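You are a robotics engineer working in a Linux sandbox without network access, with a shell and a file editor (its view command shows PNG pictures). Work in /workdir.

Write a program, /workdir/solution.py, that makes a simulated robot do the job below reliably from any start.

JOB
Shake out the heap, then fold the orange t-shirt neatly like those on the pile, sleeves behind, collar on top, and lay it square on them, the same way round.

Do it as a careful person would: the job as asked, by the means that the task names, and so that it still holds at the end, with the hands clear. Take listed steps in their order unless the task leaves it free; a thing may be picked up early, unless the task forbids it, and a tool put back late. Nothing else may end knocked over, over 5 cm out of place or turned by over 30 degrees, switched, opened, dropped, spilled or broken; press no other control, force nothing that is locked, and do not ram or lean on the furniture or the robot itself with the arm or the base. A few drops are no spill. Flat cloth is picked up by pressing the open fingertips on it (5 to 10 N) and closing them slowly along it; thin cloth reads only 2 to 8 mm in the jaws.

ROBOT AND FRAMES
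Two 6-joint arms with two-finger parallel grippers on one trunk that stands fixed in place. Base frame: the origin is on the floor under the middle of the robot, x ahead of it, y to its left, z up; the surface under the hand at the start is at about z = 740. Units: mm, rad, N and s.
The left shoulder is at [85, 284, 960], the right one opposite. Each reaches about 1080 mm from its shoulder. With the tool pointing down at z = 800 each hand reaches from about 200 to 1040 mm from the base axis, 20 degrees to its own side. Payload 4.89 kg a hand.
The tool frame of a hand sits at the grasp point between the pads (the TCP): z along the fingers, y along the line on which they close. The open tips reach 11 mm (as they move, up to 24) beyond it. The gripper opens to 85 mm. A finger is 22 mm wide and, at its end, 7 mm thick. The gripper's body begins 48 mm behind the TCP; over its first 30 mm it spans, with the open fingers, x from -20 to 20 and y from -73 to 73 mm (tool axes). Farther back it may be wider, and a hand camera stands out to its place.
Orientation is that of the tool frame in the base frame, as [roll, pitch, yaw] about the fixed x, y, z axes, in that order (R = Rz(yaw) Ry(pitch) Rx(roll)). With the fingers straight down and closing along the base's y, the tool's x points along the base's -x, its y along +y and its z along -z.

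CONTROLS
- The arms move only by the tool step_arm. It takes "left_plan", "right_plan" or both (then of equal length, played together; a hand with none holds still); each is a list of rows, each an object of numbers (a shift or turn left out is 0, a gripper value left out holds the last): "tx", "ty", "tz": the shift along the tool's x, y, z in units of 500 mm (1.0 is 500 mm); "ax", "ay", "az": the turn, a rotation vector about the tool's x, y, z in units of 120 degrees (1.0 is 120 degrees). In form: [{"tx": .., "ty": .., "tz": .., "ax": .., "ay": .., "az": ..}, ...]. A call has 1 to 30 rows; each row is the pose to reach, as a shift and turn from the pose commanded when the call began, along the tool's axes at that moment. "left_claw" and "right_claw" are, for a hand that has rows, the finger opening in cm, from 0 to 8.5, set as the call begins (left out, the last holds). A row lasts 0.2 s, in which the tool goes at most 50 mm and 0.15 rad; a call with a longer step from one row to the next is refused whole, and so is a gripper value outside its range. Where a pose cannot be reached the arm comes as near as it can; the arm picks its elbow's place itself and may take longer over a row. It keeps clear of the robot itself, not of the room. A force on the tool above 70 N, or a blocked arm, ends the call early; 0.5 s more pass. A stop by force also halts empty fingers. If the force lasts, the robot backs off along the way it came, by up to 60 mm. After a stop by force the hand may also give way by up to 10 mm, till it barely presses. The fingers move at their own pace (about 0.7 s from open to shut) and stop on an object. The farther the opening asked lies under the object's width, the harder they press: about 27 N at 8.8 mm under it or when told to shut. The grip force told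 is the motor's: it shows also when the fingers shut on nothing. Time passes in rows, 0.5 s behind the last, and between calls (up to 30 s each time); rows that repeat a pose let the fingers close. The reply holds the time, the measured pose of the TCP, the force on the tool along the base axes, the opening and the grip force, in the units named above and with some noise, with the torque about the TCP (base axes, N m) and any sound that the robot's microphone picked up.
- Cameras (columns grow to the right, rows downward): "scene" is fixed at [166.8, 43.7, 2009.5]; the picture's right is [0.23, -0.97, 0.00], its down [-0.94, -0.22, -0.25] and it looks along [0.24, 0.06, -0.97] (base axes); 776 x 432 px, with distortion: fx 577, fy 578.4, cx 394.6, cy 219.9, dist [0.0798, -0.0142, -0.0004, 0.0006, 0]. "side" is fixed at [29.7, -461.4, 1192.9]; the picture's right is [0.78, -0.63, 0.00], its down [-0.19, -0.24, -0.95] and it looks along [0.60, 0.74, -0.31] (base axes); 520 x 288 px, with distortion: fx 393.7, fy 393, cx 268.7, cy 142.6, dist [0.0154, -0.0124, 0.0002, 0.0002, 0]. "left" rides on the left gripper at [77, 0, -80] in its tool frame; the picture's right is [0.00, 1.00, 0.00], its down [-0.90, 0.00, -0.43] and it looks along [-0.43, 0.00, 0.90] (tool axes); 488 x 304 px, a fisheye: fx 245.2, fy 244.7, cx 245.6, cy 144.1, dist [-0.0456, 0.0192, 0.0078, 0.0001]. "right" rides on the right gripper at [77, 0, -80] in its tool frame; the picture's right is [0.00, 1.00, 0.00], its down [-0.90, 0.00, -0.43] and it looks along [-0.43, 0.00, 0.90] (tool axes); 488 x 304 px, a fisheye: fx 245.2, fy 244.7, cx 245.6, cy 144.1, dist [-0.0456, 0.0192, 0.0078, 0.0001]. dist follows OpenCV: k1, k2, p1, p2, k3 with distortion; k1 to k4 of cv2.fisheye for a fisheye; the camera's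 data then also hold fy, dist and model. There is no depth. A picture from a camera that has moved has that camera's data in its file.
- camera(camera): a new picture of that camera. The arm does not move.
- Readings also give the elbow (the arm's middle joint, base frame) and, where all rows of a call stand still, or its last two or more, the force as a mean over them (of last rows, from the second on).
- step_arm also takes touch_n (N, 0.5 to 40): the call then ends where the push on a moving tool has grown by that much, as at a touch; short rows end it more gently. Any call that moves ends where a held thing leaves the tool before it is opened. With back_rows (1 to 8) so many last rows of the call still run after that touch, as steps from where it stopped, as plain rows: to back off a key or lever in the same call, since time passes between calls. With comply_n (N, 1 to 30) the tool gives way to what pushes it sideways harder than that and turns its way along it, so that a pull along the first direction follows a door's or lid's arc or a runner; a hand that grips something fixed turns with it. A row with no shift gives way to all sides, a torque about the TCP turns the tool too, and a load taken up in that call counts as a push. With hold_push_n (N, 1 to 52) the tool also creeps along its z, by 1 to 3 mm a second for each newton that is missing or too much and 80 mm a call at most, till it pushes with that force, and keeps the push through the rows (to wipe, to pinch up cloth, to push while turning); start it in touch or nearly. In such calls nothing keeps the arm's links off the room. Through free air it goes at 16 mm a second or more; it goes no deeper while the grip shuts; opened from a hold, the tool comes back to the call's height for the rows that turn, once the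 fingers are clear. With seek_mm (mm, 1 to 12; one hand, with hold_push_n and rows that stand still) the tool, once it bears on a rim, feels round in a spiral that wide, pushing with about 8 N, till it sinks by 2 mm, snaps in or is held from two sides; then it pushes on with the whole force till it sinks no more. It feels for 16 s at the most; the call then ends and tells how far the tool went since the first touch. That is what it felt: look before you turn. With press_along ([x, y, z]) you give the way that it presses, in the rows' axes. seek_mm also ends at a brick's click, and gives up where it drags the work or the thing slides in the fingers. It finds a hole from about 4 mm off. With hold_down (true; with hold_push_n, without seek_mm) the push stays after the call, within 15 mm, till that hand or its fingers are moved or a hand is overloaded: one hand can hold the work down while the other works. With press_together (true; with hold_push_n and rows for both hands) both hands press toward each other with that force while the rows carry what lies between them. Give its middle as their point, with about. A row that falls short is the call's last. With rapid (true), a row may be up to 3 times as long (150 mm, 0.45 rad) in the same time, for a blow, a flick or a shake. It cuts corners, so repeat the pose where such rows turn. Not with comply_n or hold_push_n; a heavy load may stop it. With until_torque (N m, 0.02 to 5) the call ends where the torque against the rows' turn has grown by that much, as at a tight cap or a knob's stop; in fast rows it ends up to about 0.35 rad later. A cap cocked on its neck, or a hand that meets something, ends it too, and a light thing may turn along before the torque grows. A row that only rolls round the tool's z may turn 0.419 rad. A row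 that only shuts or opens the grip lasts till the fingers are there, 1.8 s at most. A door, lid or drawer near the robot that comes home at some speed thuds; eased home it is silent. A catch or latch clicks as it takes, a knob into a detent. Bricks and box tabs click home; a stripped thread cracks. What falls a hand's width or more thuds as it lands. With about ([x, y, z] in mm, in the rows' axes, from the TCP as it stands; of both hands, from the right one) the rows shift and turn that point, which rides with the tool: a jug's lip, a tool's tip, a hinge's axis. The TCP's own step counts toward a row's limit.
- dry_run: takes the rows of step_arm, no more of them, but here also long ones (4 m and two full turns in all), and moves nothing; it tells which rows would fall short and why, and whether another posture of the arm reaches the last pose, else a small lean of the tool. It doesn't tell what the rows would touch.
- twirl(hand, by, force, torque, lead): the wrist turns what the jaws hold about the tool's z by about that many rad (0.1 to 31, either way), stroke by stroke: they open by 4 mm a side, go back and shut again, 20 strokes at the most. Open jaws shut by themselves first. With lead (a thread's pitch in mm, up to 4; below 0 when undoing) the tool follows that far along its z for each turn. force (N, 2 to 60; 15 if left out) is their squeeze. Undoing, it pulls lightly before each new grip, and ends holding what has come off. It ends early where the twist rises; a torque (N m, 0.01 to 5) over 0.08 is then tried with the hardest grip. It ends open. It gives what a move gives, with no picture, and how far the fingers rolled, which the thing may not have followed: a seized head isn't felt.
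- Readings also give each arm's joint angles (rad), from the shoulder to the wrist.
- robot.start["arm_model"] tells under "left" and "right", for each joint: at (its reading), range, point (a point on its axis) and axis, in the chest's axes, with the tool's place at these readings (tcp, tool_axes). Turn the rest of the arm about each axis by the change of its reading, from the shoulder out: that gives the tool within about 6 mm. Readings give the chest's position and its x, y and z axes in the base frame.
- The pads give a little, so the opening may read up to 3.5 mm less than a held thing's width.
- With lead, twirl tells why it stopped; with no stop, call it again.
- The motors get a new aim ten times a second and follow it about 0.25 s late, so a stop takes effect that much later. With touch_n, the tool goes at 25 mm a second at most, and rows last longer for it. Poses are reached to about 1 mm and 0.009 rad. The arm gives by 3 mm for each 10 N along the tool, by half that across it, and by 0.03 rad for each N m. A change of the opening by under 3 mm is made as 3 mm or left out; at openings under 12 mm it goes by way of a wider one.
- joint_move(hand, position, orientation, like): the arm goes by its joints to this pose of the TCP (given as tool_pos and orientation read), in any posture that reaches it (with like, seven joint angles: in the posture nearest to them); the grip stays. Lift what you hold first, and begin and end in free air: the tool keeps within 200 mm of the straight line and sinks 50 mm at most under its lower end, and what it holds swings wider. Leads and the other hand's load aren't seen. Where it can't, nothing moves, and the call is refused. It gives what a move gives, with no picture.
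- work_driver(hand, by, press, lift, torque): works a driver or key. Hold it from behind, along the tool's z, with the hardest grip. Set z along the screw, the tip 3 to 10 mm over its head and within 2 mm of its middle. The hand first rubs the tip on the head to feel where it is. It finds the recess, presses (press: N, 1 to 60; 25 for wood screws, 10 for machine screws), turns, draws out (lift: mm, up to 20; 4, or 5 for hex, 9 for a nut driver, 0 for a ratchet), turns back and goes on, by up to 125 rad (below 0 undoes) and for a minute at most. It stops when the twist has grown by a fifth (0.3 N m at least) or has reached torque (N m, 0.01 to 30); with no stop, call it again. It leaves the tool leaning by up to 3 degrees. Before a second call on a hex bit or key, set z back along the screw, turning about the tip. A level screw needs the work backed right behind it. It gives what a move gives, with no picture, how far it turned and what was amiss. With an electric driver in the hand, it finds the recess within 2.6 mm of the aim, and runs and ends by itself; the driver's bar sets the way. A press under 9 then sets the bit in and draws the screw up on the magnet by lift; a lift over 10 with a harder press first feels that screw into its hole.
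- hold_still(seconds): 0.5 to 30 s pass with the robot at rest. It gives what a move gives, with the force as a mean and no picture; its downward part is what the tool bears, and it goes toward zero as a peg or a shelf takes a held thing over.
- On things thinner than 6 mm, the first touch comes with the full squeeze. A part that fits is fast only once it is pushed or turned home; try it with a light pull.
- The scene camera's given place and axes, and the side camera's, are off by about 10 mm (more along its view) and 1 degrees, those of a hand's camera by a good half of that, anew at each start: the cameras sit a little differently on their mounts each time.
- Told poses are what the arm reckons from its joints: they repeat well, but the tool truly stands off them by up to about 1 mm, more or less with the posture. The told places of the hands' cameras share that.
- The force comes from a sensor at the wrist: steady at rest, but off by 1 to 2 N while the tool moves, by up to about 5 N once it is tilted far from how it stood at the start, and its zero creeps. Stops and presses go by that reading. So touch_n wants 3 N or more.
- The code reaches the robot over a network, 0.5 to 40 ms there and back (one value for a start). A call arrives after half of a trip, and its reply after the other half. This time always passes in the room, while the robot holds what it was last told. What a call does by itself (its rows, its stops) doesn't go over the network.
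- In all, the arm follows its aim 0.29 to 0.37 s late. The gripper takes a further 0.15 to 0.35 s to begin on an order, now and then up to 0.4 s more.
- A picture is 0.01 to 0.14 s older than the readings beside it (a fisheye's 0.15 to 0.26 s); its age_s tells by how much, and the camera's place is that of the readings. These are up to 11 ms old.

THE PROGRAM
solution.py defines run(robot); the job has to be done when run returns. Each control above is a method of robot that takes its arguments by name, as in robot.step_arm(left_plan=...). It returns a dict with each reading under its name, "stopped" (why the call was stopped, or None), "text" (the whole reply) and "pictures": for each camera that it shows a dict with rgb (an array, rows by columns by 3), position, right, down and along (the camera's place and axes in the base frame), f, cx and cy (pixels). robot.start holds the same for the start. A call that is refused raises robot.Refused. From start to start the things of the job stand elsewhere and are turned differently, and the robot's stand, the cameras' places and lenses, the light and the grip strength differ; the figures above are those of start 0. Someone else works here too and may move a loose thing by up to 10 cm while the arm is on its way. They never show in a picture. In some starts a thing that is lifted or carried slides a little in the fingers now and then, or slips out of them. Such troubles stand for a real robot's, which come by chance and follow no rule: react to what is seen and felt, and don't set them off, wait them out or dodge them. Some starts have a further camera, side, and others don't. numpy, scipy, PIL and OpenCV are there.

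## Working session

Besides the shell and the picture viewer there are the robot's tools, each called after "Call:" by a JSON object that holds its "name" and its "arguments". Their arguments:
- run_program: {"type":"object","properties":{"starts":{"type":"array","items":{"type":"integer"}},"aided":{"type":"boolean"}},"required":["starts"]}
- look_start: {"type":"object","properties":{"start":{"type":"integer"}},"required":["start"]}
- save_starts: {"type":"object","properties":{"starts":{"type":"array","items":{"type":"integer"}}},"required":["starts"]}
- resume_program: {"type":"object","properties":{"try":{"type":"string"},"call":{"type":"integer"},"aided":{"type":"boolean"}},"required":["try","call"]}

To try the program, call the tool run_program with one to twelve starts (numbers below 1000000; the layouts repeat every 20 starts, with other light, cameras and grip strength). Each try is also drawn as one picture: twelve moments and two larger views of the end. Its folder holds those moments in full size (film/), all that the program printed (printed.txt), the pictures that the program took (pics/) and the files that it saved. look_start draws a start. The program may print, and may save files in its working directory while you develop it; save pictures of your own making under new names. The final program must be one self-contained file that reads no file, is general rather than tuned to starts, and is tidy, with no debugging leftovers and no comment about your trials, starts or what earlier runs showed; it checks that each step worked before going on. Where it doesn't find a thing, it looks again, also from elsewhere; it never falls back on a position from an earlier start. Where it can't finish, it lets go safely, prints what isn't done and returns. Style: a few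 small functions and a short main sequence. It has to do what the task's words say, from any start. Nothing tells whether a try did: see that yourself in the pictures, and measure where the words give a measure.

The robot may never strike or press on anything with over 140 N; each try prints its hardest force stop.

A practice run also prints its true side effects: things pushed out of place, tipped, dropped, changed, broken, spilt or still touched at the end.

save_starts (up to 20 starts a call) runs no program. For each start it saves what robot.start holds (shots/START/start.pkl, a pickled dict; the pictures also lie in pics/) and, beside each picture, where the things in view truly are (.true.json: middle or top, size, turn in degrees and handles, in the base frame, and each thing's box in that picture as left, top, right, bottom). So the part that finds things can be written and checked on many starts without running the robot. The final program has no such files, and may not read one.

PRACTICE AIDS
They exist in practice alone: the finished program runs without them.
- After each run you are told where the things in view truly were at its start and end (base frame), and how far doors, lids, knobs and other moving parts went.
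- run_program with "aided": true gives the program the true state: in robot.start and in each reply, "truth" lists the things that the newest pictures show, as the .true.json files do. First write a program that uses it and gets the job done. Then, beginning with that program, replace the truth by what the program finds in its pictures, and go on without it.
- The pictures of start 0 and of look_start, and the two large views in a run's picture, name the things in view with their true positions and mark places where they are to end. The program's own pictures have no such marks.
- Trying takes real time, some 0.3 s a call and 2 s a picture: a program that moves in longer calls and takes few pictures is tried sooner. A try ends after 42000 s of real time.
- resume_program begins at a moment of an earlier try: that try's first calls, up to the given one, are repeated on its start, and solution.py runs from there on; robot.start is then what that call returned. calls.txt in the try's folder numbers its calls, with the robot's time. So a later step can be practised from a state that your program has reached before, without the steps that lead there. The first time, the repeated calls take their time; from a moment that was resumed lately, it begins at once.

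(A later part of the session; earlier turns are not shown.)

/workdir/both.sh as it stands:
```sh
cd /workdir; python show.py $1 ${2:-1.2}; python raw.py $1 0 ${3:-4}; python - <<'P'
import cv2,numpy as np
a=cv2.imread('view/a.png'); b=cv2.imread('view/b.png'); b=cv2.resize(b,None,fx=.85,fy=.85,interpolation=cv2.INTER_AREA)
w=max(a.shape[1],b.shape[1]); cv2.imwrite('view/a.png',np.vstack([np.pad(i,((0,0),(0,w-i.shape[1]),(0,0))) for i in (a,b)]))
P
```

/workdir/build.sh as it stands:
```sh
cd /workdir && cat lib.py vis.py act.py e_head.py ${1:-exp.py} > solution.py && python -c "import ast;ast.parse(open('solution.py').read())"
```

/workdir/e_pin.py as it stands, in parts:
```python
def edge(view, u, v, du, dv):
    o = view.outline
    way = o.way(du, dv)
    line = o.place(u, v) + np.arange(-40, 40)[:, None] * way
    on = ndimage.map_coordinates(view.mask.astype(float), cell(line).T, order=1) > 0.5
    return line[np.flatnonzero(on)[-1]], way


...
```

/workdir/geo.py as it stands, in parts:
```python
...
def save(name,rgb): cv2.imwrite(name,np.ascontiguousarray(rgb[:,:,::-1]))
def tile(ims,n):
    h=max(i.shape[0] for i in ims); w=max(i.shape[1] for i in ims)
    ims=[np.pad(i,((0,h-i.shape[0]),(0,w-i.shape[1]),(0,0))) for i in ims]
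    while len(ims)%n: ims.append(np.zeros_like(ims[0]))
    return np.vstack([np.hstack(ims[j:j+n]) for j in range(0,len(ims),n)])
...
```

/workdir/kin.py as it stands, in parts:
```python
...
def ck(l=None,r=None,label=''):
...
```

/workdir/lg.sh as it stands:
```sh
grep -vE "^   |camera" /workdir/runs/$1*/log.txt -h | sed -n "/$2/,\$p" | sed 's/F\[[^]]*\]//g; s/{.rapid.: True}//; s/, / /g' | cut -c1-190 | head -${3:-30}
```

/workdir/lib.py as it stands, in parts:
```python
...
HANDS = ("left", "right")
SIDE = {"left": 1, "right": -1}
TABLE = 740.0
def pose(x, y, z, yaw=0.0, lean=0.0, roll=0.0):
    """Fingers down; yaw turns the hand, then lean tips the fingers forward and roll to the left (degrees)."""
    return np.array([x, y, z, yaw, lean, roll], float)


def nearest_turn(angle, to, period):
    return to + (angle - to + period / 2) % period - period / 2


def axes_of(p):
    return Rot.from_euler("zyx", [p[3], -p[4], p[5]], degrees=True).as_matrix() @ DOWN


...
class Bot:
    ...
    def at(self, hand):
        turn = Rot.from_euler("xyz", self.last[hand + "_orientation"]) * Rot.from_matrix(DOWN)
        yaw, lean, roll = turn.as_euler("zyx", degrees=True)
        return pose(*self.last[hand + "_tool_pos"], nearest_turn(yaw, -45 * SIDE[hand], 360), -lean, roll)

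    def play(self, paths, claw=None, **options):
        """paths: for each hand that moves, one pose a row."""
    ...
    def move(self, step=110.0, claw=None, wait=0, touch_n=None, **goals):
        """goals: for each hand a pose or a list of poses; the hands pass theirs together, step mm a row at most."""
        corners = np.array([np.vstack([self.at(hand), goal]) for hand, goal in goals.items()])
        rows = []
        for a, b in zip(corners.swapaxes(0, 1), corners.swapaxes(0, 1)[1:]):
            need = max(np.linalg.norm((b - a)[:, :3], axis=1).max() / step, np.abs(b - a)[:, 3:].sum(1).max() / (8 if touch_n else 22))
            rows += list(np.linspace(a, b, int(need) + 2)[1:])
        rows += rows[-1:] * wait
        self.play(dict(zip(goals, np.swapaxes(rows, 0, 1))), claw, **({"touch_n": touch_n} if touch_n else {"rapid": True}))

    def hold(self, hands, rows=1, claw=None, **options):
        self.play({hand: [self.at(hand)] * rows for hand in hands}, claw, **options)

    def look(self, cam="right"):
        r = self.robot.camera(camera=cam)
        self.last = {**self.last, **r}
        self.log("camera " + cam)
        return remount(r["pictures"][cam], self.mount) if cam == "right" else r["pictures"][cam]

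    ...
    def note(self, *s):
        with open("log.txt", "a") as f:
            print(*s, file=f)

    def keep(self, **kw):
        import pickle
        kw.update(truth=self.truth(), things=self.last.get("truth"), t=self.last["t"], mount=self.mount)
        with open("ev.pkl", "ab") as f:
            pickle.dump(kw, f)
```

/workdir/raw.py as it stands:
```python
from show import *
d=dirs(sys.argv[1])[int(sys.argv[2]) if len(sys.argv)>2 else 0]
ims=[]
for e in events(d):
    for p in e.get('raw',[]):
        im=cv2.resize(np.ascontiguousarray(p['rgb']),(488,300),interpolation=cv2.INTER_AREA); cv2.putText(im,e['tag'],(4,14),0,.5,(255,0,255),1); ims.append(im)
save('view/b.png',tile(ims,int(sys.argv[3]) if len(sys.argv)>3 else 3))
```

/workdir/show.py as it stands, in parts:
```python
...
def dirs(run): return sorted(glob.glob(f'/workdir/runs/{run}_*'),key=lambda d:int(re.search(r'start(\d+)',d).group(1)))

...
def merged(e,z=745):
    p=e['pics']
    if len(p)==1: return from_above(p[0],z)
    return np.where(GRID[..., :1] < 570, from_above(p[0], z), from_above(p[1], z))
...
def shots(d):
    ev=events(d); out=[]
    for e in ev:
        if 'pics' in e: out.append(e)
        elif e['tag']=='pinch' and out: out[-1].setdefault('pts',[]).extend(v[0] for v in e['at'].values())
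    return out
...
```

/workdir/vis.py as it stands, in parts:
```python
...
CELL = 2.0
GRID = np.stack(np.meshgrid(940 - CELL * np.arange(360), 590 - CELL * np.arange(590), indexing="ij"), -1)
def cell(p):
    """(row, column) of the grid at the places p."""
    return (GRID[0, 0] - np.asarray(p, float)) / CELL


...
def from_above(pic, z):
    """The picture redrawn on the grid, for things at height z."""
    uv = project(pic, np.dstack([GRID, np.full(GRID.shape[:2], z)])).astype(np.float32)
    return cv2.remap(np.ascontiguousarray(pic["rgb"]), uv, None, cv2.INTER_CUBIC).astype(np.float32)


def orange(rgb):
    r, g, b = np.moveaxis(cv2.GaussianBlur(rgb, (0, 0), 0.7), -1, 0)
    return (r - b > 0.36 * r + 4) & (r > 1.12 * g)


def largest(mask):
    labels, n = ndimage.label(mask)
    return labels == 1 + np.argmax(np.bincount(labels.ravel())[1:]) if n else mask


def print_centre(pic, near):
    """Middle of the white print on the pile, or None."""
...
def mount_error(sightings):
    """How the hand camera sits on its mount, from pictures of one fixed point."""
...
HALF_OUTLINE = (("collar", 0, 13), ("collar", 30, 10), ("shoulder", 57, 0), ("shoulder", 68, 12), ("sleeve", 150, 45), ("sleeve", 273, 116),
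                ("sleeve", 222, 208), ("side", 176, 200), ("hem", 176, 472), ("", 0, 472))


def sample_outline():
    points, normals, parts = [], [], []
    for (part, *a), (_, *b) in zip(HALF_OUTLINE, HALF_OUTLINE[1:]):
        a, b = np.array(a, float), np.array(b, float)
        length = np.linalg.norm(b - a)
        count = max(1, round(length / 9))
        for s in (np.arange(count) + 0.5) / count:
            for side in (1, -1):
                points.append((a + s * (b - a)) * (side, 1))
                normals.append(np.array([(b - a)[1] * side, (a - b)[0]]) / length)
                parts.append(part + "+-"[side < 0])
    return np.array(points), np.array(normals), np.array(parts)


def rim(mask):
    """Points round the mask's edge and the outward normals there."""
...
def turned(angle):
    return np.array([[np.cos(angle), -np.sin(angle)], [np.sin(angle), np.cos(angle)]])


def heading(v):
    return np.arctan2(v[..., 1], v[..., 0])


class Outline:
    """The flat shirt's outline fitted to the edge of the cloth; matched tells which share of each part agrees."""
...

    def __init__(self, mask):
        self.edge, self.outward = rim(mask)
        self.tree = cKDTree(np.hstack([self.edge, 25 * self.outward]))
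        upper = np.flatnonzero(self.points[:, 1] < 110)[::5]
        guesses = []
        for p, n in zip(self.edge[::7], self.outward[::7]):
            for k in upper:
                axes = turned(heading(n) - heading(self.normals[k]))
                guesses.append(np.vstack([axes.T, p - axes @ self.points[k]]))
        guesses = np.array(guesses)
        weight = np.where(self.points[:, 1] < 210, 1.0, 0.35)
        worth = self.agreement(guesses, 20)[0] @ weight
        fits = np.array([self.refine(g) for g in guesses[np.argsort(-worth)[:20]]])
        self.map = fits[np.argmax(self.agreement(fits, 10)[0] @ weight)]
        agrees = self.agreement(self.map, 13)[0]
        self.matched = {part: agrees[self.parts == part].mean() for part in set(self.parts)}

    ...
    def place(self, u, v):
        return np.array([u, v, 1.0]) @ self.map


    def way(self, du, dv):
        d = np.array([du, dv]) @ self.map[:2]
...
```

```bash
cd /workdir; cp act.py act_old.py; cp vis.py vis_old.py; python - <<'P'
s=open('vis.py').read()
s=s.replace('''    def __init__(self, mask):
        self.edge, self.outward = rim(mask)
        self.tree = cKDTree(np.hstack([self.edge, 25 * self.outward]))
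        upper = np.flatnonzero(self.points[:, 1] < 110)[::5]
        guesses = []
        for p, n in zip(self.edge[::7], self.outward[::7]):
            for k in upper:
                axes = turned(heading(n) - heading(self.normals[k]))
                guesses.append(np.vstack([axes.T, p - axes @ self.points[k]]))
        guesses = np.array(guesses)
''','''    def __init__(self, mask, tooth=None):
        self.edge, self.outward = rim(mask)
        self.tree = cKDTree(np.hstack([self.edge, 25 * self.outward]))
        if tooth is None:
            upper = np.flatnonzero(self.points[:, 1] < 110)[::5]
            pairs = [(heading(n) - heading(self.normals[k]), self.points[k], p) for p, n in zip(self.edge[::7], self.outward[::7]) for k in upper]
        else:
            pairs = [(angle, TOOTH, tooth) for angle in np.radians(np.arange(0, 360, 4))]
        guesses = np.array([np.vstack([turned(angle).T, p - turned(angle) @ own]) for angle, own, p in pairs])
''')
s=s.replace('''def sample_outline():''','''TOOTH = np.array([0.0, 135.0])


def sample_outline():''').replace('''("", 0, 472))


TOOTH''','''("", 0, 472))
TOOTH''')
s=s.replace('''@ self.map


    def way''','''@ self.map

    def way''')
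open('vis.py','w').write(s)
s=open('lib.py').read()
s=s.replace('''        self.play(dict(zip(goals, np.swapaxes(rows, 0, 1))), claw, **({"touch_n": touch_n} if touch_n else {"rapid": True}))
''','''        self.play(dict(zip(goals, np.swapaxes(rows, 0, 1))), claw, **({"touch_n": touch_n} if touch_n else {"rapid": True}))
        if not touch_n and any(np.linalg.norm((self.at(hand) - goal)[:3]) > 15 for hand, goal in zip(goals, rows[-1])):
            self.note("SHORT", np.round(rows[-1]).tolist(), self.last["text"][:300])
''')
open('lib.py','w').write(s)
P
cat > act.py <<'P'

# ---------------------------------------------------------------- looking round

PARK = {"left": pose(480, 360, 1200), "right": pose(480, -300, 1150)}
MIDDLE = 90.0
PILE_TOP = TABLE + 66
PINCH = 27.0
HALF_WIDTH = 104.0


class Lost(Exception):
    """The cloth is not, or no longer, in the fingers."""


def calibrate(bot):
    views = [pose(510, -275, 1140, 0, -15), pose(430, -295, 980), pose(470, -335, 1010, 70), pose(520, -260, 1090, 140),
             pose(560, -180, 1080, 70), pose(470, -335, 1030, 0), pose(470, -250, 1020, -80), pose(570, -235, 1190, -80, 0, 15), pose(400, -115, 1030, -30, 10), pose(470, 90, 1130, 0, -12)]
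    sightings = []
    for view in views:
        bot.move(wait=1, claw=85, left=PARK["left"], right=view)
        pic = bot.look()
        spot = print_centre(pic, np.array([470, -335, PILE_TOP]))
        if spot is not None:
            sightings.append((pic, spot))
    bot.mount, spot, res = mount_error(sightings)
    bot.note("cal", len(sightings), np.round(bot.mount, 5).tolist(), np.round(spot), np.std(res[:-6]) * .4)
    return spot


def find_pile(bot):
    """Middle of the pile's top and the way its collar points."""
    bot.move(wait=1, claw=85, left=PARK["left"], right=pose(520, -300, 1130, 0, -15))
    pic = bot.look()
    cloth = orange(from_above(pic, PILE_TOP)) & (GRID[..., 1] < -150)
    points = GRID[largest(ndimage.binary_fill_holes(cloth))]
    centre, way, size = rectangle(points, np.array([1.0, 0.0]))
    bot.keep(tag="pile", pile=pic)
    bot.note("pile", np.round(centre), np.degrees(heading(way)), size)
    return centre, way


def rectangle(points, way):
    """Middle, lengthwise direction (the one nearest to way), length and width of the smallest box round the points."""
    centre, size, angle = cv2.minAreaRect(points.astype(np.float32))
    axes = turned(nearest_turn(np.radians(angle), heading(way), np.pi / 2))
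    return np.array(centre), axes[:, 0], np.ptp(points @ axes, axis=0)


def retreat(bot):
    """Where one arm reaches over the other, the far one leaves first."""
    near, far = sorted(HANDS, key=lambda hand: bot.at(hand)[0])
    if bot.at(far)[0] - bot.at(near)[0] > 150 and bot.at(near)[2] < 950:
        bot.move(**{far: PARK[far]})
        bot.move(**{near: [pose(450, -200 * SIDE[far], 900), PARK[near]]})


class View:
    """The bench from above, put together from two pictures of the right hand's camera."""

    def __init__(self, bot, z=TABLE + 5):
        pics = []
        retreat(bot)
        for view in (pose(470, MIDDLE, 1130, 0, -12), pose(640, MIDDLE, 1100)):
            bot.move(wait=1, claw=85, left=PARK["left"], right=view)
            pics.append(bot.look())
        self.pics = pics
        self.read(np.where(GRID[..., :1] < 570, from_above(pics[0], z), from_above(pics[1], z)))

    def read(self, rgb):
        cloth = orange(rgb) & (GRID[..., 1] > -232)
        self.mask = ndimage.binary_fill_holes(largest(cloth))
        self.points = GRID[self.mask]
        self.depth = (ndimage.distance_transform_edt(self.mask) - 0.5) * CELL
        self.printed = (self.mask & ~cloth).sum() * CELL ** 2
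        white = largest(self.mask & ~cloth & (rgb[..., 2] > np.median(rgb[self.mask, 0]) * 0.9))
        self.tooth = GRID[white].mean(0) if white.sum() * CELL ** 2 > 3000 else None
        self.outline = Outline(self.mask, self.tooth)

    def tip(self, direction, inset=20):
        """Where to pinch the cloth's farthest corner in that direction, and the way that corner points."""
        points = self.points[(self.points[:, 1] < 400) & (self.points[:, 0] < 880) & (self.points[:, 0] > 275)]
        reach = points @ direction
        end = points[reach > reach.max() - 3].mean(0)
        way = end - points[np.linalg.norm(points - end, axis=1) < 45].mean(0)
        way /= np.linalg.norm(way)
        return end - inset * way, way

    def grip(self, start, way, inset):
        """The last place on the way from start at which both fingertips, closing square to it, are inset mm inside the cloth."""
        line = start + np.arange(200)[:, None] * way
        depth = np.min([ndimage.map_coordinates(self.depth, cell(line + s * square(way)).T, order=1) for s in (17, -17)], axis=0)
        return line[max(np.argmax(depth < inset) - 1, 0)]


# ---------------------------------------------------------------- handling cloth

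def square(way):
    """way turned to the left by a right angle."""
    return np.array([-way[1], way[0]])


def degrees(way):
    return np.degrees(heading(way))


def check_grip(bot, hands):
    if any(bot.last[hand + "_grip_width"] < 1.0 for hand in hands):
        raise Lost


def carry(bot, **options):
    bot.move(**options)
    check_grip(bot, [hand for hand in HANDS if hand in options])


def pinch(bot, opening, **spots):
    """Presses the open fingertips on the cloth and closes them along it; spots: (x, y, yaw) for each hand."""
    bot.keep(tag="pinch", at={h: (np.array(v[:2]), v[2]) for h, v in spots.items()})
    bot.move(right=PARK["right"])
    for hand, (x, y, yaw) in sorted(spots.items(), key=lambda spot: spot[1][0]):
        bot.move(claw=opening, **{hand: [pose(*PARK[hand][:2], TABLE + 200, yaw), pose(x, y, TABLE + 110, yaw), pose(x, y, TABLE + 70, yaw)]})
    bot.move(step=25, **{hand: pose(x, y, TABLE + PINCH, yaw) for hand, (x, y, yaw) in spots.items()})
    bot.hold(spots, 2, hold_push_n=6)
    bot.hold(spots, 1, claw=0, hold_push_n=6)
    check_grip(bot, spots)


def let_go(bot, hands, opening=30):
    bot.hold(hands, 1, claw=opening)
    bot.move(**{hand: bot.at(hand) + np.append(-80 * axes_of(bot.at(hand))[:, 2], (0, 0, 0)) for hand in hands})


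def shake(bot, hands):
    bot.play({hand: [bot.at(hand) + (0, 0, dz, 0, 0, 0) for dz in (-100, -100, 25, 25, -100, -100, 25, 25, 0)] for hand in hands}, rapid=True)
    check_grip(bot, hands)


def abreast(x, y, z, span, turn=0.0, lean=0.0, roll=0.0, twist=0.0):
    """Poses of both hands, span mm apart round (x, y), on a line turned from the robot's y; twist turns their cameras outwards."""
    half = turned(np.radians(turn)) @ (0, span / 2)
    return {hand: pose(x + s * half[0], y + s * half[1], z, turn - s * twist, lean, roll) for hand, s in SIDE.items()}


def through(*stages):
    return {hand: [stage[hand] for stage in stages] for hand in stages[0]}


def raised(bot, hands, z):
    return {hand: np.concatenate([bot.at(hand)[:2], [z], bot.at(hand)[3:]]) for hand in hands}


def apart(bot):
    return np.linalg.norm((bot.at("left") - bot.at("right"))[:3])


def stretch(bot, most):
    """Draws the hands apart until the cloth between them is taut, by most mm at most."""
    way = np.append((bot.at("left") - bot.at("right"))[:3] / apart(bot), (0, 0, 0))
    before = apart(bot)
    carry(bot, step=20, touch_n=3, **{hand: bot.at(hand) + SIDE[hand] * way * most / 2 for hand in HANDS})
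    bot.note("stretched", round(before), round(apart(bot)))
    return apart(bot)


def across(hand, way, about):
    """Yaw at which the fingers close square to way."""
    return nearest_turn(degrees(way), np.clip(about, *sorted((-85 * SIDE[hand], 20 * SIDE[hand]))), 180)


def drop_safely(bot):
    """After a lost grip: lays down whatever a hand still holds, in the middle of the bench."""
    holding = [hand for hand in HANDS if 1.0 <= bot.last[hand + "_grip_width"] < 30]
    bot.note("LOST, holding", holding)
    for hand in HANDS:
        if hand not in holding:
            bot.move(claw=85, **{hand: [raised(bot, [hand], max(950, bot.at(hand)[2]))[hand], PARK[hand]]})
    for hand in holding:
        yaw = -90 * SIDE[hand]
        bot.move(step=70, **{hand: [pose(500, 150 if hand == "left" else 0, 1250, yaw, 20), pose(520, 50, 1150, yaw), pose(520, 80, 850, yaw)]})
        let_go(bot, [hand])


# ---------------------------------------------------------------- shaking out

def hang_and_trail(bot):
    """The left hand shakes what it holds and lays it out to the right, the lowest corner first."""
    carry(bot, left=[raised(bot, ["left"], 950)["left"], pose(500, 365, 1330, -90)])
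    shake(bot, ["left"])
    carry(bot, step=70, left=pose(500, -100, TABLE + 36, -90))
    let_go(bot, ["left"])


def lift_heap(bot, view):
    x, y = view.points.mean(0)
    bot.move(right=PARK["right"])
    bot.move(claw=35, left=[pose(x, y, TABLE + 250, -90), pose(x, y, TABLE + 130, -90)])
    bot.move(step=25, left=pose(x, y, TABLE + 66, -90))
    bot.hold(["left"], 1, claw=0)
    check_grip(bot, ["left"])
    hang_and_trail(bot)


def hang_by_corner(bot, spot, way):
    pinch(bot, 30, left=(*spot, across("left", way, -90)))
    hang_and_trail(bot)


def spread_by_corners(bot, first, second):
    """Takes two corners, draws the cloth taut between them, shakes it and lays it towards the robot."""
    (left, left_way), (right, right_way) = sorted((first, second), key=lambda tip: -tip[0][1])
    turn = degrees(left - right) - 90
    pinch(bot, 35, left=(*left, across("left", left_way, turn - 90)), right=(*right, across("right", right_way, turn + 90)))
    span = apart(bot) - 10
    carry(bot, **through(raised(bot, HANDS, 900), abreast(600, 80, 1250, span, lean=25, twist=90)))
    span = stretch(bot, 570 - span) - 15
    carry(bot, **abreast(600, 80, 1250, span, lean=25, twist=90))
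    shake(bot, HANDS)
    carry(bot, step=70, **through(abreast(760, 80, 1150, span, lean=35, twist=90), abreast(370, 80, TABLE + 34, span, twist=90)))
    let_go(bot, HANDS)


def hang_by_edge(bot, view, u, v, way, inset):
    """Pinches the shirt's upper (way -1) or lower edge (1), u to both sides of its middle, and shakes it out. Gives the hands' span."""
    o = view.outline
    left, right = sorted((view.grip(o.place(s, v), o.way(0, way), inset) for s in (u, -u)), key=lambda p: -p[1])
    turn = degrees(left - right) - 90
    pinch(bot, 28, left=(*left, turn), right=(*right, turn))
    span = apart(bot)
    carry(bot, **through(raised(bot, HANDS, 880), abreast(520, MIDDLE, 1150, span, turn / 2, 10), abreast(520, MIDDLE, 1340, span, lean=20)))
    span = stretch(bot, 60) - 6
    carry(bot, **abreast(520, MIDDLE, 1340, span, lean=20))
    shake(bot, HANDS)
    return span


def lay_by_shoulders(bot, view):
    span = hang_by_edge(bot, view, 120, 110, -1, 7)
    carry(bot, step=60, **through(abreast(275, MIDDLE, 1260, span), abreast(275, MIDDLE, 1200, span), abreast(775, MIDDLE, TABLE + 32, span, lean=-10)))
    let_go(bot, HANDS)


def lay_by_hem(bot, view):
    span = hang_by_edge(bot, view, 145, 380, 1, 7)
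    carry(bot, step=60, **through(abreast(690, MIDDLE, 1300, span, lean=40), abreast(820, MIDDLE, 1225, span, lean=48), abreast(305, MIDDLE, TABLE + 32, span, lean=5)))
    let_go(bot, HANDS)


# ---------------------------------------------------------------- folding

def tuck(bot, view, s):
    """Lifts the fold line on the robot's left (s = 1) or right and lays it down again on the flank that hangs from it."""
    o = view.outline
    up = o.way(0, -1)
    out = s * square(up)
    far, near = HANDS[::s]
    top = view.grip(o.place(0, 120) + HALF_WIDTH * out, up, 7)
    hem = view.grip(o.place(0, 380) + HALF_WIDTH * out, -up, 8)
    pinch(bot, 28, **{far: (*top, degrees(up)), near: (*hem, degrees(up))})

    def stage(share, roll, taut, inward=0):
        lift = {far: 175 * share, near: 135 * share}
        return {hand: pose(*(spot - out * (lift[hand] + inward) + up * pull), TABLE + PINCH + lift[hand] + inward / 2, degrees(up), 0, -s * roll)
                for hand, spot, pull in ((far, top, taut / 2), (near, hem, -taut / 2))}

    carry(bot, step=50, **through(stage(0.5, 0, 0, -10), stage(1, 20, 0)))
    before = apart(bot)
    taut = stretch(bot, 40) - before
    bot.keep(tag="up", raw=[bot.look(c) for c in ("side", "scene")])
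    carry(bot, step=35, **through(stage(0.5, 25, taut), stage(0, 25, taut, 8)))
    bot.keep(tag="down", raw=[bot.look(c) for c in ("side", "scene")])
    let_go(bot, HANDS, 24)


def fold_onto_pile(bot, view, pile):
    """Lifts the strip by its middle, so that its halves hang back to back, and trails it onto the pile."""
    centre, way = pile
    middle, up, (length, width) = rectangle(view.points, view.outline.way(0, -1))
    crease = middle - 4 * up
    left, right = (view.grip(crease, s * square(up), 12) for s in (1, -1))
    pinch(bot, 28, left=(*left, degrees(up) - 90), right=(*right, degrees(up) + 90))
    span = apart(bot) + 3
    half = length / 2

    def stage(along, height, lean):
        return abreast(*(centre + along * way), PILE_TOP + PINCH + height, span, degrees(way), lean, -20, twist=90)

    carry(bot, step=60, **abreast(*(left + right) / 2, TABLE + 380, span, degrees(up), twist=90))
    bot.keep(tag="hang", raw=[bot.look(c) for c in ("side", "scene")])
    carry(bot, step=60, wait=3, **through(stage(half / 2 + 25, half + 40, 25)))
    carry(bot, step=30, **through(stage(half / 2 + 25, half - 25, 25), stage(0, half / 2 - 20, 10)))
    bot.keep(tag="trail", raw=[bot.look(c) for c in ("side", "scene")])
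    carry(bot, step=30, **through(stage(-half / 2 + 25, 20, 0), stage(-half / 2 + 5, 14, 0)))
    let_go(bot, HANDS, 24)
P
cat > e_head.py <<'P'


def ms(o): return ' '.join(f"{p[:2]}{o.matched[p+'+']*10:.0f}/{o.matched[p+'-']*10:.0f}" for p in ('collar','shoulder','sleeve','side','hem'))

def see(bot, tag):
    view = View(bot)
    bot.keep(tag=tag, pics=view.pics, fit=view.outline.map)
    bot.note("VIEW", tag, ms(view.outline), view.mask.sum() * 4, view.printed, view.tooth)
    return view

MOUNTS = {3: [-0.29643, 1.01171, 6.65107, -0.00101, 0.00158, -0.0071]}
P
cat > e_fold.py <<'P'

def run(robot):
    bot = Bot(robot)
    bot.mount = np.array(MOUNTS[3])
    view = see(bot, "diag")
    lay_by_shoulders(bot, view)
    view = see(bot, "shoulders")
    lay_by_hem(bot, view)
    view = see(bot, "hem")
    tuck(bot, view, 1)
    view = see(bot, "tuck1")
    tuck(bot, view, -1)
    view = see(bot, "tuck2")
P
sh build.sh e_fold.py
cat > t_view.py <<'P'
"""offline: re-read stored views with the current solution.py"""
import sys
from show import *
S={}; exec(open('/workdir/solution.py').read(),S)
def reread(e):
    v=S['View'].__new__(S['View']); v.read(merged(e)); return v
def draw(e,v,label,scale):
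    im=top(e,label=label,scale=scale); o=v.outline
    for p in o.points@o.map[:2]+o.map[2]:
        r,c=(cell(p)+.5)*scale-.5-np.array([25,50])*scale
        cv2.circle(im,(int(round(c)),int(round(r))),1,(0,120,0),-1)
    return im
if __name__=='__main__':
    ims=[]
    for run in sys.argv[2:]:
        for d in dirs(run):
            for e in shots(d):
                v=reread(e); print(d[-11:],e['tag'],S['ms'](v.outline),v.printed,None if v.tooth is None else np.round((v.tooth-v.outline.map[2])@np.linalg.inv(v.outline.map[:2])))
                ims.append(draw(e,v,d.split('start')[1]+' '+e['tag'],float(sys.argv[1])))
    save('/workdir/view/a.png',tile(ims,min(len(ims),int(4.6/float(sys.argv[1])))))
P
python t_view.py 0.7 013 009
```

```text
/013_start3 before co9/9 sh10/9 sl9/0 si9/9 he9/6 8928.0 [ -3. 142.]
/013_start3 tuck1 co7/9 sh5/9 sl0/1 si0/6 he3/0 6660.0 [-17. 130.]
/009_start3 before co0/0 sh1/0 sl1/4 si8/9 he7/10 0.0 None
/009_start3 hem co9/9 sh9/9 sl2/4 si9/9 he8/9 0.0 None
/009_start3 hem co9/9 sh9/9 sl9/0 si9/9 he9/6 8748.0 [ -3. 141.]
/009_start3 hem co9/9 sh9/9 sl3/1 si9/9 he9/5 8760.0 [ -1. 141.]
```

View /workdir/view/a.png

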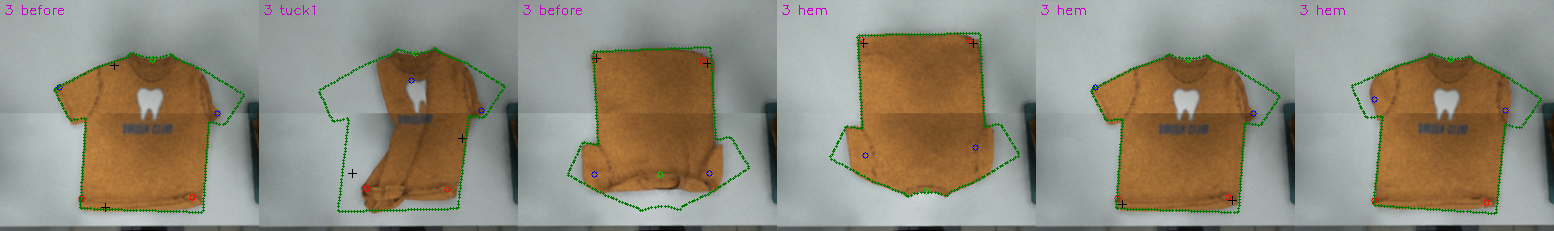

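```bash
cd /workdir; sed -i 's/TOOTH = np.array(\[0.0, 135.0\])/TOOTH = np.array([0.0, 141.0])/' vis.py; sh build.sh e_fold.py
```

```text
(no output)
```

Call:
{"name": "resume_program", "arguments": {"try": "006_start3", "call": 110, "aided": true}}

```text
start 3: the program ran to its end; ended at 302 s after 80 calls; force stops 0; side effects: none; picture: runs/014_start3/film.png
truly, at the start (base frame, mm): orange t-shirt middle [491.0, 87.0, 772.0], its own corners (two of the hem, then the upper outer ends) [[428.0, 97.0, 741.0], [502.0, 84.0, 741.0], [573.0, -1.0, 741.0], [440.0, 20.0, 741.0]], the middle of its top edge [538.0, -22.0, 743.0], 18% lying open; folded orange t-shirt middle [456.0, -334.0, 800.0], turned -85.0 degrees; folded orange t-shirt middle [462.0, -336.0, 779.0], turned -84.0 degrees; folded orange t-shirt middle [468.0, -332.0, 758.0], turned -87.0 degrees; shirt board middle [461.0, -337.0, 744.0], turned -86.0 degrees
truly, at the end (base frame, mm): orange t-shirt middle [557.0, 75.0, 749.0], its own corners (two of the hem, then the upper outer ends) [[309.0, 117.0, 743.0], [315.0, 68.0, 742.0], [687.0, 100.0, 745.0], [670.0, 31.0, 741.0]], the middle of its top edge [775.0, 53.0, 742.0], 52% lying open
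```

```bash
cd /workdir; sh both.sh 014 0.85 4; grep -E "VIEW|stretched|SHORT|LOST" runs/014*/log.txt | cut -c1-400
```

```text
VIEW diag co9/9 sh9/9 sl9/3 si7/0 he1/0 110848 8708.0 [471.92032686  42.58018386]
stretched 237 251
VIEW shoulders co9/9 sh7/6 sl0/0 si9/9 he10/9 149948 8580.0 [687.19264069  93.4025974 ]
stretched 276 307
VIEW hem co9/8 sh9/8 sl1/1 si10/9 he10/10 161824 8668.0 [644.3081761  69.278826 ]
stretched 441 442
VIEW tuck1 co9/9 sh5/8 sl0/1 si0/9 he4/10 122152 7148.0 [656.45264453  62.7896679 ]
stretched 443 482
VIEW tuck2 co9/10 sh5/4 sl0/0 si0/5 he0/8 93020 7896.0 [646.89444444  64.80925926]
```

View /workdir/view/a.png

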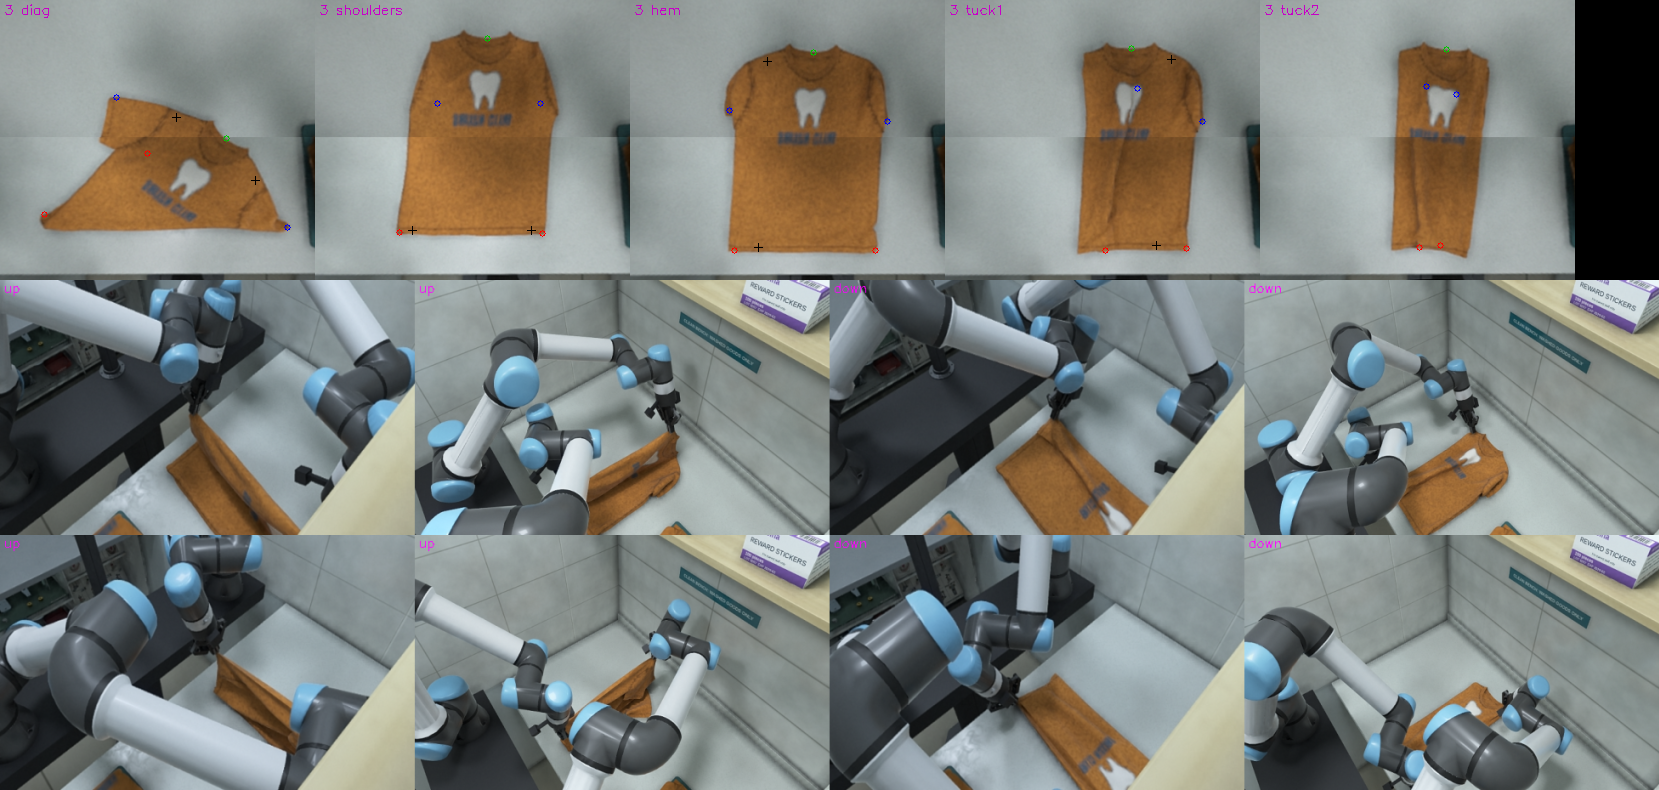

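```bash
cd /workdir; ls runs | tail -3; python show.py 014 1.5 2; grep -vE "^   |camera" runs/014_start3/log.txt | sed -n '/VIEW hem/,$p' | sed 's/, / /g; s/{.rapid.: True}//' | cut -c1-210 | grep -E "w[0-9]\.|stretched|VIEW"; grep -n "" runs/014_start3/calls.txt | sed -n '110,200p' | awk '{printf "%s:%s%s ", $1,$2,($4=="camera"?"c":"")}'
```

```text
012_start3
013_start3
014_start3
VIEW hem co9/8 sh9/8 sl1/1 si10/9 he10/10 161824 8668.0 [644.3081761  69.278826 ]
[ 723.7s t=255.6] step 1 0 {'hold_push_n': 6}  | l [748 168 766 -3 0 0] F[-2.2 0.4 7.3] w3.2 | r [309 191 766 -3 0 0] F[0.4 0.0 6.3] w2.8
[ 761.4s t=257.6] step 6 None   | l [738 -6 939 -3 0 -20] F[-1.2 0.4 -1.7] w3.2 | r [303 56 901 -3 0 -20] F[0.3 0.5 1.2] w2.4
[ 775.1s t=258.4] step 2 None {'touch_n': 3} stopped in row 1 (left hand): the arm was blocked (arm near the other arm); the commanded  | l [738 -6 939 -3 0 -20] F[-1.1 -0.5 -1.5] w3.2 | r [303 56 901 -3 0 -20]
stretched 441 442
[ 814.4s t=260.7] step 8 None   | l [747 162 772 -3 0 -25] F[-1.4 -0.8 -0.6] w3.2 | r [308 182 771 -3 0 -25] F[0.1 1.1 1.8] w2.4
VIEW tuck1 co9/9 sh5/8 sl0/1 si0/9 he4/10 122152 7148.0 [656.45264453  62.7896679 ]
[1050.0s t=284.6] step 1 0 {'hold_push_n': 6}  | l [312 -7 766 -5 0 0] F[-0.6 0.5 7.8] w2.8 | r [751 -42 766 -4 0 0] F[0.2 0.9 6.0] w3.2
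[1100.7s t=286.6] step 6 None   | l [323 129 900 -5 0 20] F[1.1 -0.3 -0.9] w2.8 | r [765 133 939 -5 0 20] F[-0.9 -0.4 -1.9] w2.8
[1132.1s t=288.1] step 2 None {'touch_n': 3}  | l [304 129 898 -5 0 20] F[3.5 -0.3 -0.6] w2.4 | r [784 133 941 -5 0 20] F[-2.7 -0.6 -2.0] w2.8
stretched 443 482
[1195.1s t=290.4] step 8 None   | l [294 3 771 -5 0 25] F[2.5 0.7 0.2] w2.4 | r [771 -35 772 -5 0 25] F[-2.2 -0.6 -0.7] w2.8
VIEW tuck2 co9/10 sh5/4 sl0/0 si0/5 he0/8 93020 7896.0 [646.89444444  64.80925926]
110:110:175.4 111:111:177.4 112:112:177.4c 113:113:178.7 114:114:178.7c 115:115:180.6 116:116:182.3 117:117:184.3 118:118:185.4 119:119:186.5 120:120:189.9 121:121:192.1 122:122:193.4 123:123:194.3 124:124:196.9 125:125:201.3 126:126:202.8 127:127:203.9 128:128:206.0 129:129:206.0c 130:130:207.3 131:131:207.3c 132:132:208.9 133:133:210.8 134:134:212.7 135:135:213.8 136:136:214.9 137:137:220.6 138:138:222.8 139:139:224.4 140:140:225.3 141:141:227.9 142:142:232.2 143:143:233.7 144:144:234.7 145:145:236.4 146:146:236.4c 147:147:237.8 148:148:237.8c 149:149:240.3 150:150:243.6 151:151:246.8 152:152:248.8 153:153:249.9 154:154:255.6 155:155:257.6 156:156:258.4 157:157:258.4c 158:158:258.4c 159:159:260.7 160:160:260.7c 161:161:260.7c 162:162:262.2 163:163:263.1 164:164:264.8 165:165:267.4 166:166:269.0 167:167:269.0c 168:168:270.5 169:169:270.5c 170:170:272.2 171:171:274.5 172:172:276.8 173:173:277.9 174:174:278.9 175:175:284.6 176:176:286.6 177:177:288.1 178:178:288.1c 179:179:288.1c 180:180:290.4 181:181:290.4c 182:182:290.4c 183:183:291.9 184:184:292.8 185:185:294.7 186:186:296.8 187:187:299.4 188:188:299.4c 189:189:301.6 190:190:301.6c 
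```

View /workdir/view/a.png

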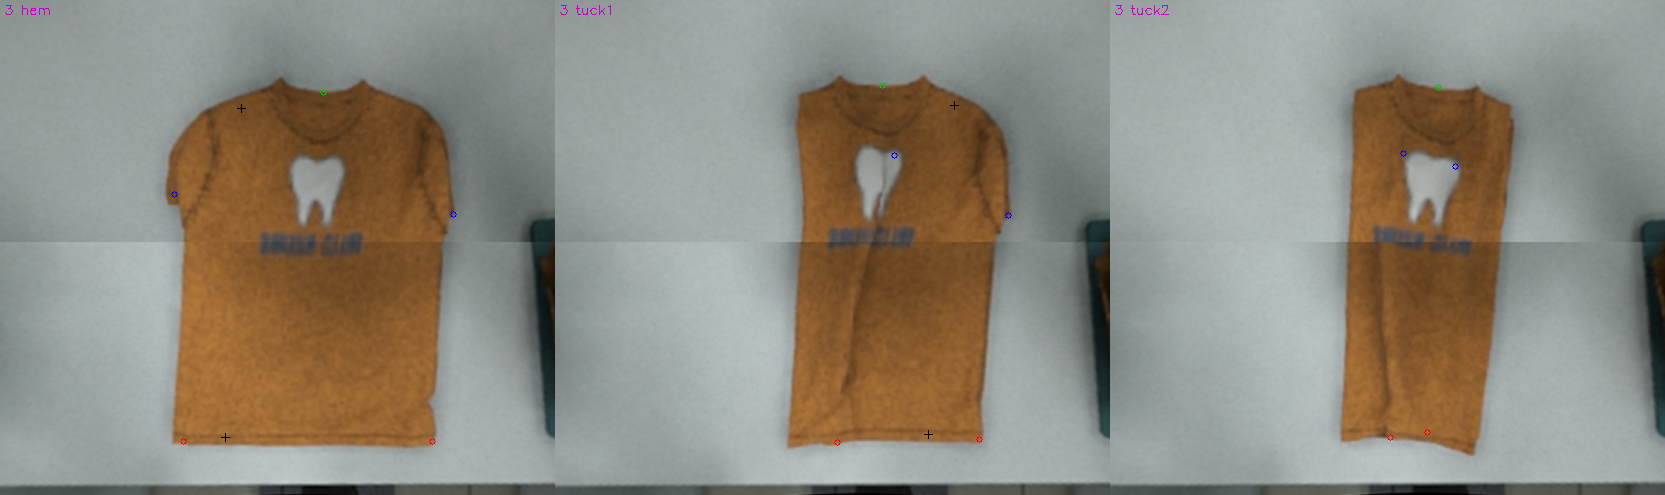

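```bash
cd /workdir; cat > /tmp/k1.py <<'P'
import sys; sys.path.insert(0,'/workdir')
from kin import *
ck((738,-6,939,-3,0,-20),(303,56,901,-3,0,-20),'blocked')
for c in (50,75,120):
  for s in (1,-1):
    for h1,h2,d,r1,r2 in ((170,120,.85,20,0),(85,60,.9,25,10),(5,5,-4,25,25)):
        f=(750,c+s*(106-d*h1),767+h1,0,0,-s*r1); n=(305,c+s*(106-d*h2),767+h2,0,0,-s*r2)
        ck(*((f,n) if s>0 else (n,f)))
P
python /tmp/k1.py
```

```text
blocked l[738, -6, 939, -3, 0, -20] el1.19 r[303, 56, 901, -3, 0, -20] el1.71 mutual(30, 'upper', 'w3')
 l[750, 12, 937, 0, 0, -20] el1.18 r[305, 54, 887, 0, 0, 0] el1.98 mutual(66, 'elbow', 'w3')
 l[750, 80, 852, 0, 0, -25] el1.39 r[305, 102, 827, 0, 0, -10] el1.78 mutual(60, 'upper', 'w3')
 l[750, 176, 772, 0, 0, -25] el1.52 r[305, 176, 772, 0, 0, -25] el1.35 mutual(25, 'upper', 'w2')
 l[305, 46, 887, 0, 0, 0] el2.21 r[750, 88, 937, 0, 0, 20] el0.95 mutual(87, 'w3', 'elbow')
 l[305, -2, 827, 0, 0, 10] el2.05 r[750, 20, 852, 0, 0, 25] el1.24 mutual(86, 'w3', 'elbow')
 l[305, -76, 772, 0, 0, 25] el1.69 r[750, -76, 772, 0, 0, 25] el1.42 mutual(58, 'w3', 'upper')
 l[750, 36, 937, 0, 0, -20] el1.22 r[305, 79, 887, 0, 0, 0] el1.92 mutual(63, 'elbow', 'w3')
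 l[750, 104, 852, 0, 0, -25] el1.42 r[305, 127, 827, 0, 0, -10] el1.71 mutual(48, 'upper', 'w3')
 l[750, 201, 772, 0, 0, -25] el1.54 r[305, 201, 772, 0, 0, -25] el1.25 mutual(13, 'upper', 'w1')
 l[305, 71, 887, 0, 0, 0] el2.26 r[750, 114, 937, 0, 0, 20] el0.88 mutual(93, 'w3', 'elbow')
 l[305, 23, 827, 0, 0, 10] el2.11 r[750, 46, 852, 0, 0, 25] el1.19 mutual(87, 'w3', 'elbow')
 l[305, -51, 772, 0, 0, 25] el1.76 r[750, -51, 772, 0, 0, 25] el1.39 mutual(67, 'w3', 'upper')
 l[750, 82, 937, 0, 0, -20] el1.28 r[305, 124, 887, 0, 0, 0] el1.79 mutual(60, 'elbow', 'w3')
 l[750, 150, 852, 0, 0, -25] el1.47 r[305, 172, 827, 0, 0, -10] el1.56 mutual(31, 'upper', 'w3')
 l[750, 246, 772, 0, 0, -25] el1.56 side(39, 'w1') r[305, 246, 772, 0, 0, -25] el1.05 mutual(-7, 'upper', 'w2')
 l[305, 116, 887, 0, 0, 0] el2.35 r[750, 158, 937, 0, 0, 20] el0.73 mutual(107, 'w3', 'elbow')
 l[305, 68, 827, 0, 0, 10] el2.22 r[750, 90, 852, 0, 0, 25] el1.09 mutual(91, 'w3', 'elbow')
 l[305, -6, 772, 0, 0, 25] el1.90 r[750, -6, 772, 0, 0, 25] el1.32 mutual(83, 'w3', 'upper')
```

```bash
cd /workdir; python - <<'P'
s=open('act.py').read()
a=s.index("    def stage(share, roll, taut"); b=s.index("def fold_onto_pile")
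s=s[:a]+'''    def stage(lift, inward, pull, roll):
        """Each of lift, inward and roll: for the far hand, for the near hand."""
        return {hand: pose(*(spot - out * inward[k] + up * pull * (0.5 - k)), TABLE + PINCH + lift[k], degrees(up), 0, -s * roll[k])
                for k, (hand, spot) in enumerate(((far, top), (near, hem)))}

    carry(bot, step=50, **through(stage((80, 60), (55, 40), 10, (0, 0)), stage((170, 125), (145, 105), 20, (20, 0))))
    bot.keep(tag="up", raw=[bot.look(c) for c in ("side",)])
    carry(bot, step=35, **through(stage((80, 60), (70, 52), 15, (25, 8)), stage((10, 10), (0, 0), 8, (25, 12)), stage((6, 6), (-20, -20), 3, (25, 12))))
    bot.keep(tag="down", raw=[bot.look(c) for c in ("side",)])
    let_go(bot, HANDS, 24)


'''+s[b:]
s=s.replace("HALF_WIDTH = 104.0","HALF_WIDTH = 106.0")
open('act.py','w').write(s)
P
cat >> e_head.py <<'P'

def final(bot):
    pics = []
    for view in (pose(520, -300, 1130, 0, -15), pose(470, -120, 930, 90, 0, -50), pose(300, -330, 960, 0, 15)):
        bot.move(wait=1, claw=85, left=PARK["left"], right=view)
        pics.append(bot.look())
    bot.keep(tag="end", raw=pics + [bot.look("scene")])
    bot.move(**PARK)
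P
cat > e_fold.py <<'P'

def run(robot):
    bot = Bot(robot)
    bot.mount = np.array(MOUNTS[3])
    view = see(bot, "hem")
    tuck(bot, view, 1)
    view = see(bot, "tuck1")
    tuck(bot, view, -1)
    view = see(bot, "tuck2")
    fold_onto_pile(bot, view, find_pile(bot))
    final(bot)
P
python - <<'P'
import sys; sys.path.insert(0,'/workdir')
from kin import *
for r in [(520, -300, 1130, 0, -15),(470, -120, 930, 90, 0, -50),(470, -150, 950, 90, 0, -20),(470, -150, 950, 90, 0, 0),(300, -330, 960, 0, 15),(380, -330, 960, 0, 0)]: ck((480,360,1200),r)
P
```

```text
 l[480, 360, 1200, 0, 0, 0] el1.60 side(39, 'w1') r[520, -300, 1130, 0, -15, 0] el1.48 mutual(323, 'elbow', 'elbow')
 l[480, 360, 1200, 0, 0, 0] el1.60 side(39, 'w1') r[470, -120, 930, 90, 0, -50] el1.60 mutual(217, 'grip', 'w3')
 l[480, 360, 1200, 0, 0, 0] el1.60 side(39, 'w1') r[470, -150, 950, 90, 0, -20] el1.87 mutual(301, 'elbow', 'elbow')
 l[480, 360, 1200, 0, 0, 0] el1.60 side(39, 'w1') r[470, -150, 950, 90, 0, 0] el2.01 mutual(315, 'elbow', 'elbow')
 l[480, 360, 1200, 0, 0, 0] el1.60 side(39, 'w1') r[300, -330, 960, 0, 15, 0] el2.62 mutual(327, 'elbow', 'elbow')
 l[480, 360, 1200, 0, 0, 0] el1.60 side(39, 'w1') r[380, -330, 960, 0, 0, 0] el2.35 mutual(302, 'elbow', 'elbow')
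```

```bash
cd /workdir; sed -i 's/pose(470, -120, 930, 90, 0, -50), pose(300, -330, 960, 0, 15)/pose(440, -330, 950), pose(470, -130, 860, -90, 0, -35)/' e_head.py; sh build.sh e_fold.py
```

```text
(no output)
```

Call:
{"name": "resume_program", "arguments": {"try": "014_start3", "call": 144, "aided": true}}

```text
start 3: the program ran to its end; ended at 326 s after 66 calls; force stops 0; side effects: none; picture: runs/015_start3/film.png
truly, at the start (base frame, mm): orange t-shirt middle [491.0, 87.0, 772.0], its own corners (two of the hem, then the upper outer ends) [[428.0, 97.0, 741.0], [502.0, 84.0, 741.0], [573.0, -1.0, 741.0], [440.0, 20.0, 741.0]], the middle of its top edge [538.0, -22.0, 743.0], 18% lying open; folded orange t-shirt middle [456.0, -334.0, 800.0], turned -85.0 degrees; folded orange t-shirt middle [462.0, -336.0, 779.0], turned -84.0 degrees; folded orange t-shirt middle [468.0, -332.0, 758.0], turned -87.0 degrees; shirt board middle [461.0, -337.0, 744.0], turned -86.0 degrees
truly, at the end (base frame, mm): orange t-shirt middle [462.0, -352.0, 803.0], its own corners (two of the hem, then the upper outer ends) [[538.0, -203.0, 768.0], [552.0, -451.0, 744.0], [527.0, -466.0, 746.0], [504.0, -269.0, 818.0]], the middle of its top edge [587.0, -334.0, 810.0], 38% lying open; folded orange t-shirt middle [423.0, -338.0, 800.0], turned -87.0 degrees; shirt board middle [461.0, -337.0, 744.0], turned -86.0 degrees
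```

```bash
cd /workdir; sh both.sh 015 1.1 4; grep -E "VIEW|stretched|SHORT|LOST|pile|stopped" runs/015*/log.txt | cut -c1-300
```

```text
VIEW hem co9/8 sh9/8 sl1/1 si10/9 he10/10 161184 8508.0 [643.6         68.28080808]
VIEW tuck1 co9/8 sh1/9 sl0/1 si8/7 he9/9 132904 8468.0 [650.11819887  84.83302064]
VIEW tuck2 co10/9 sh3/6 sl0/0 si7/0 he9/4 117744 7868.0 [651.47219414  68.48533873]
pile [ 455. -337.] 6.340191364288334 [233.23138284 206.28609101]
```

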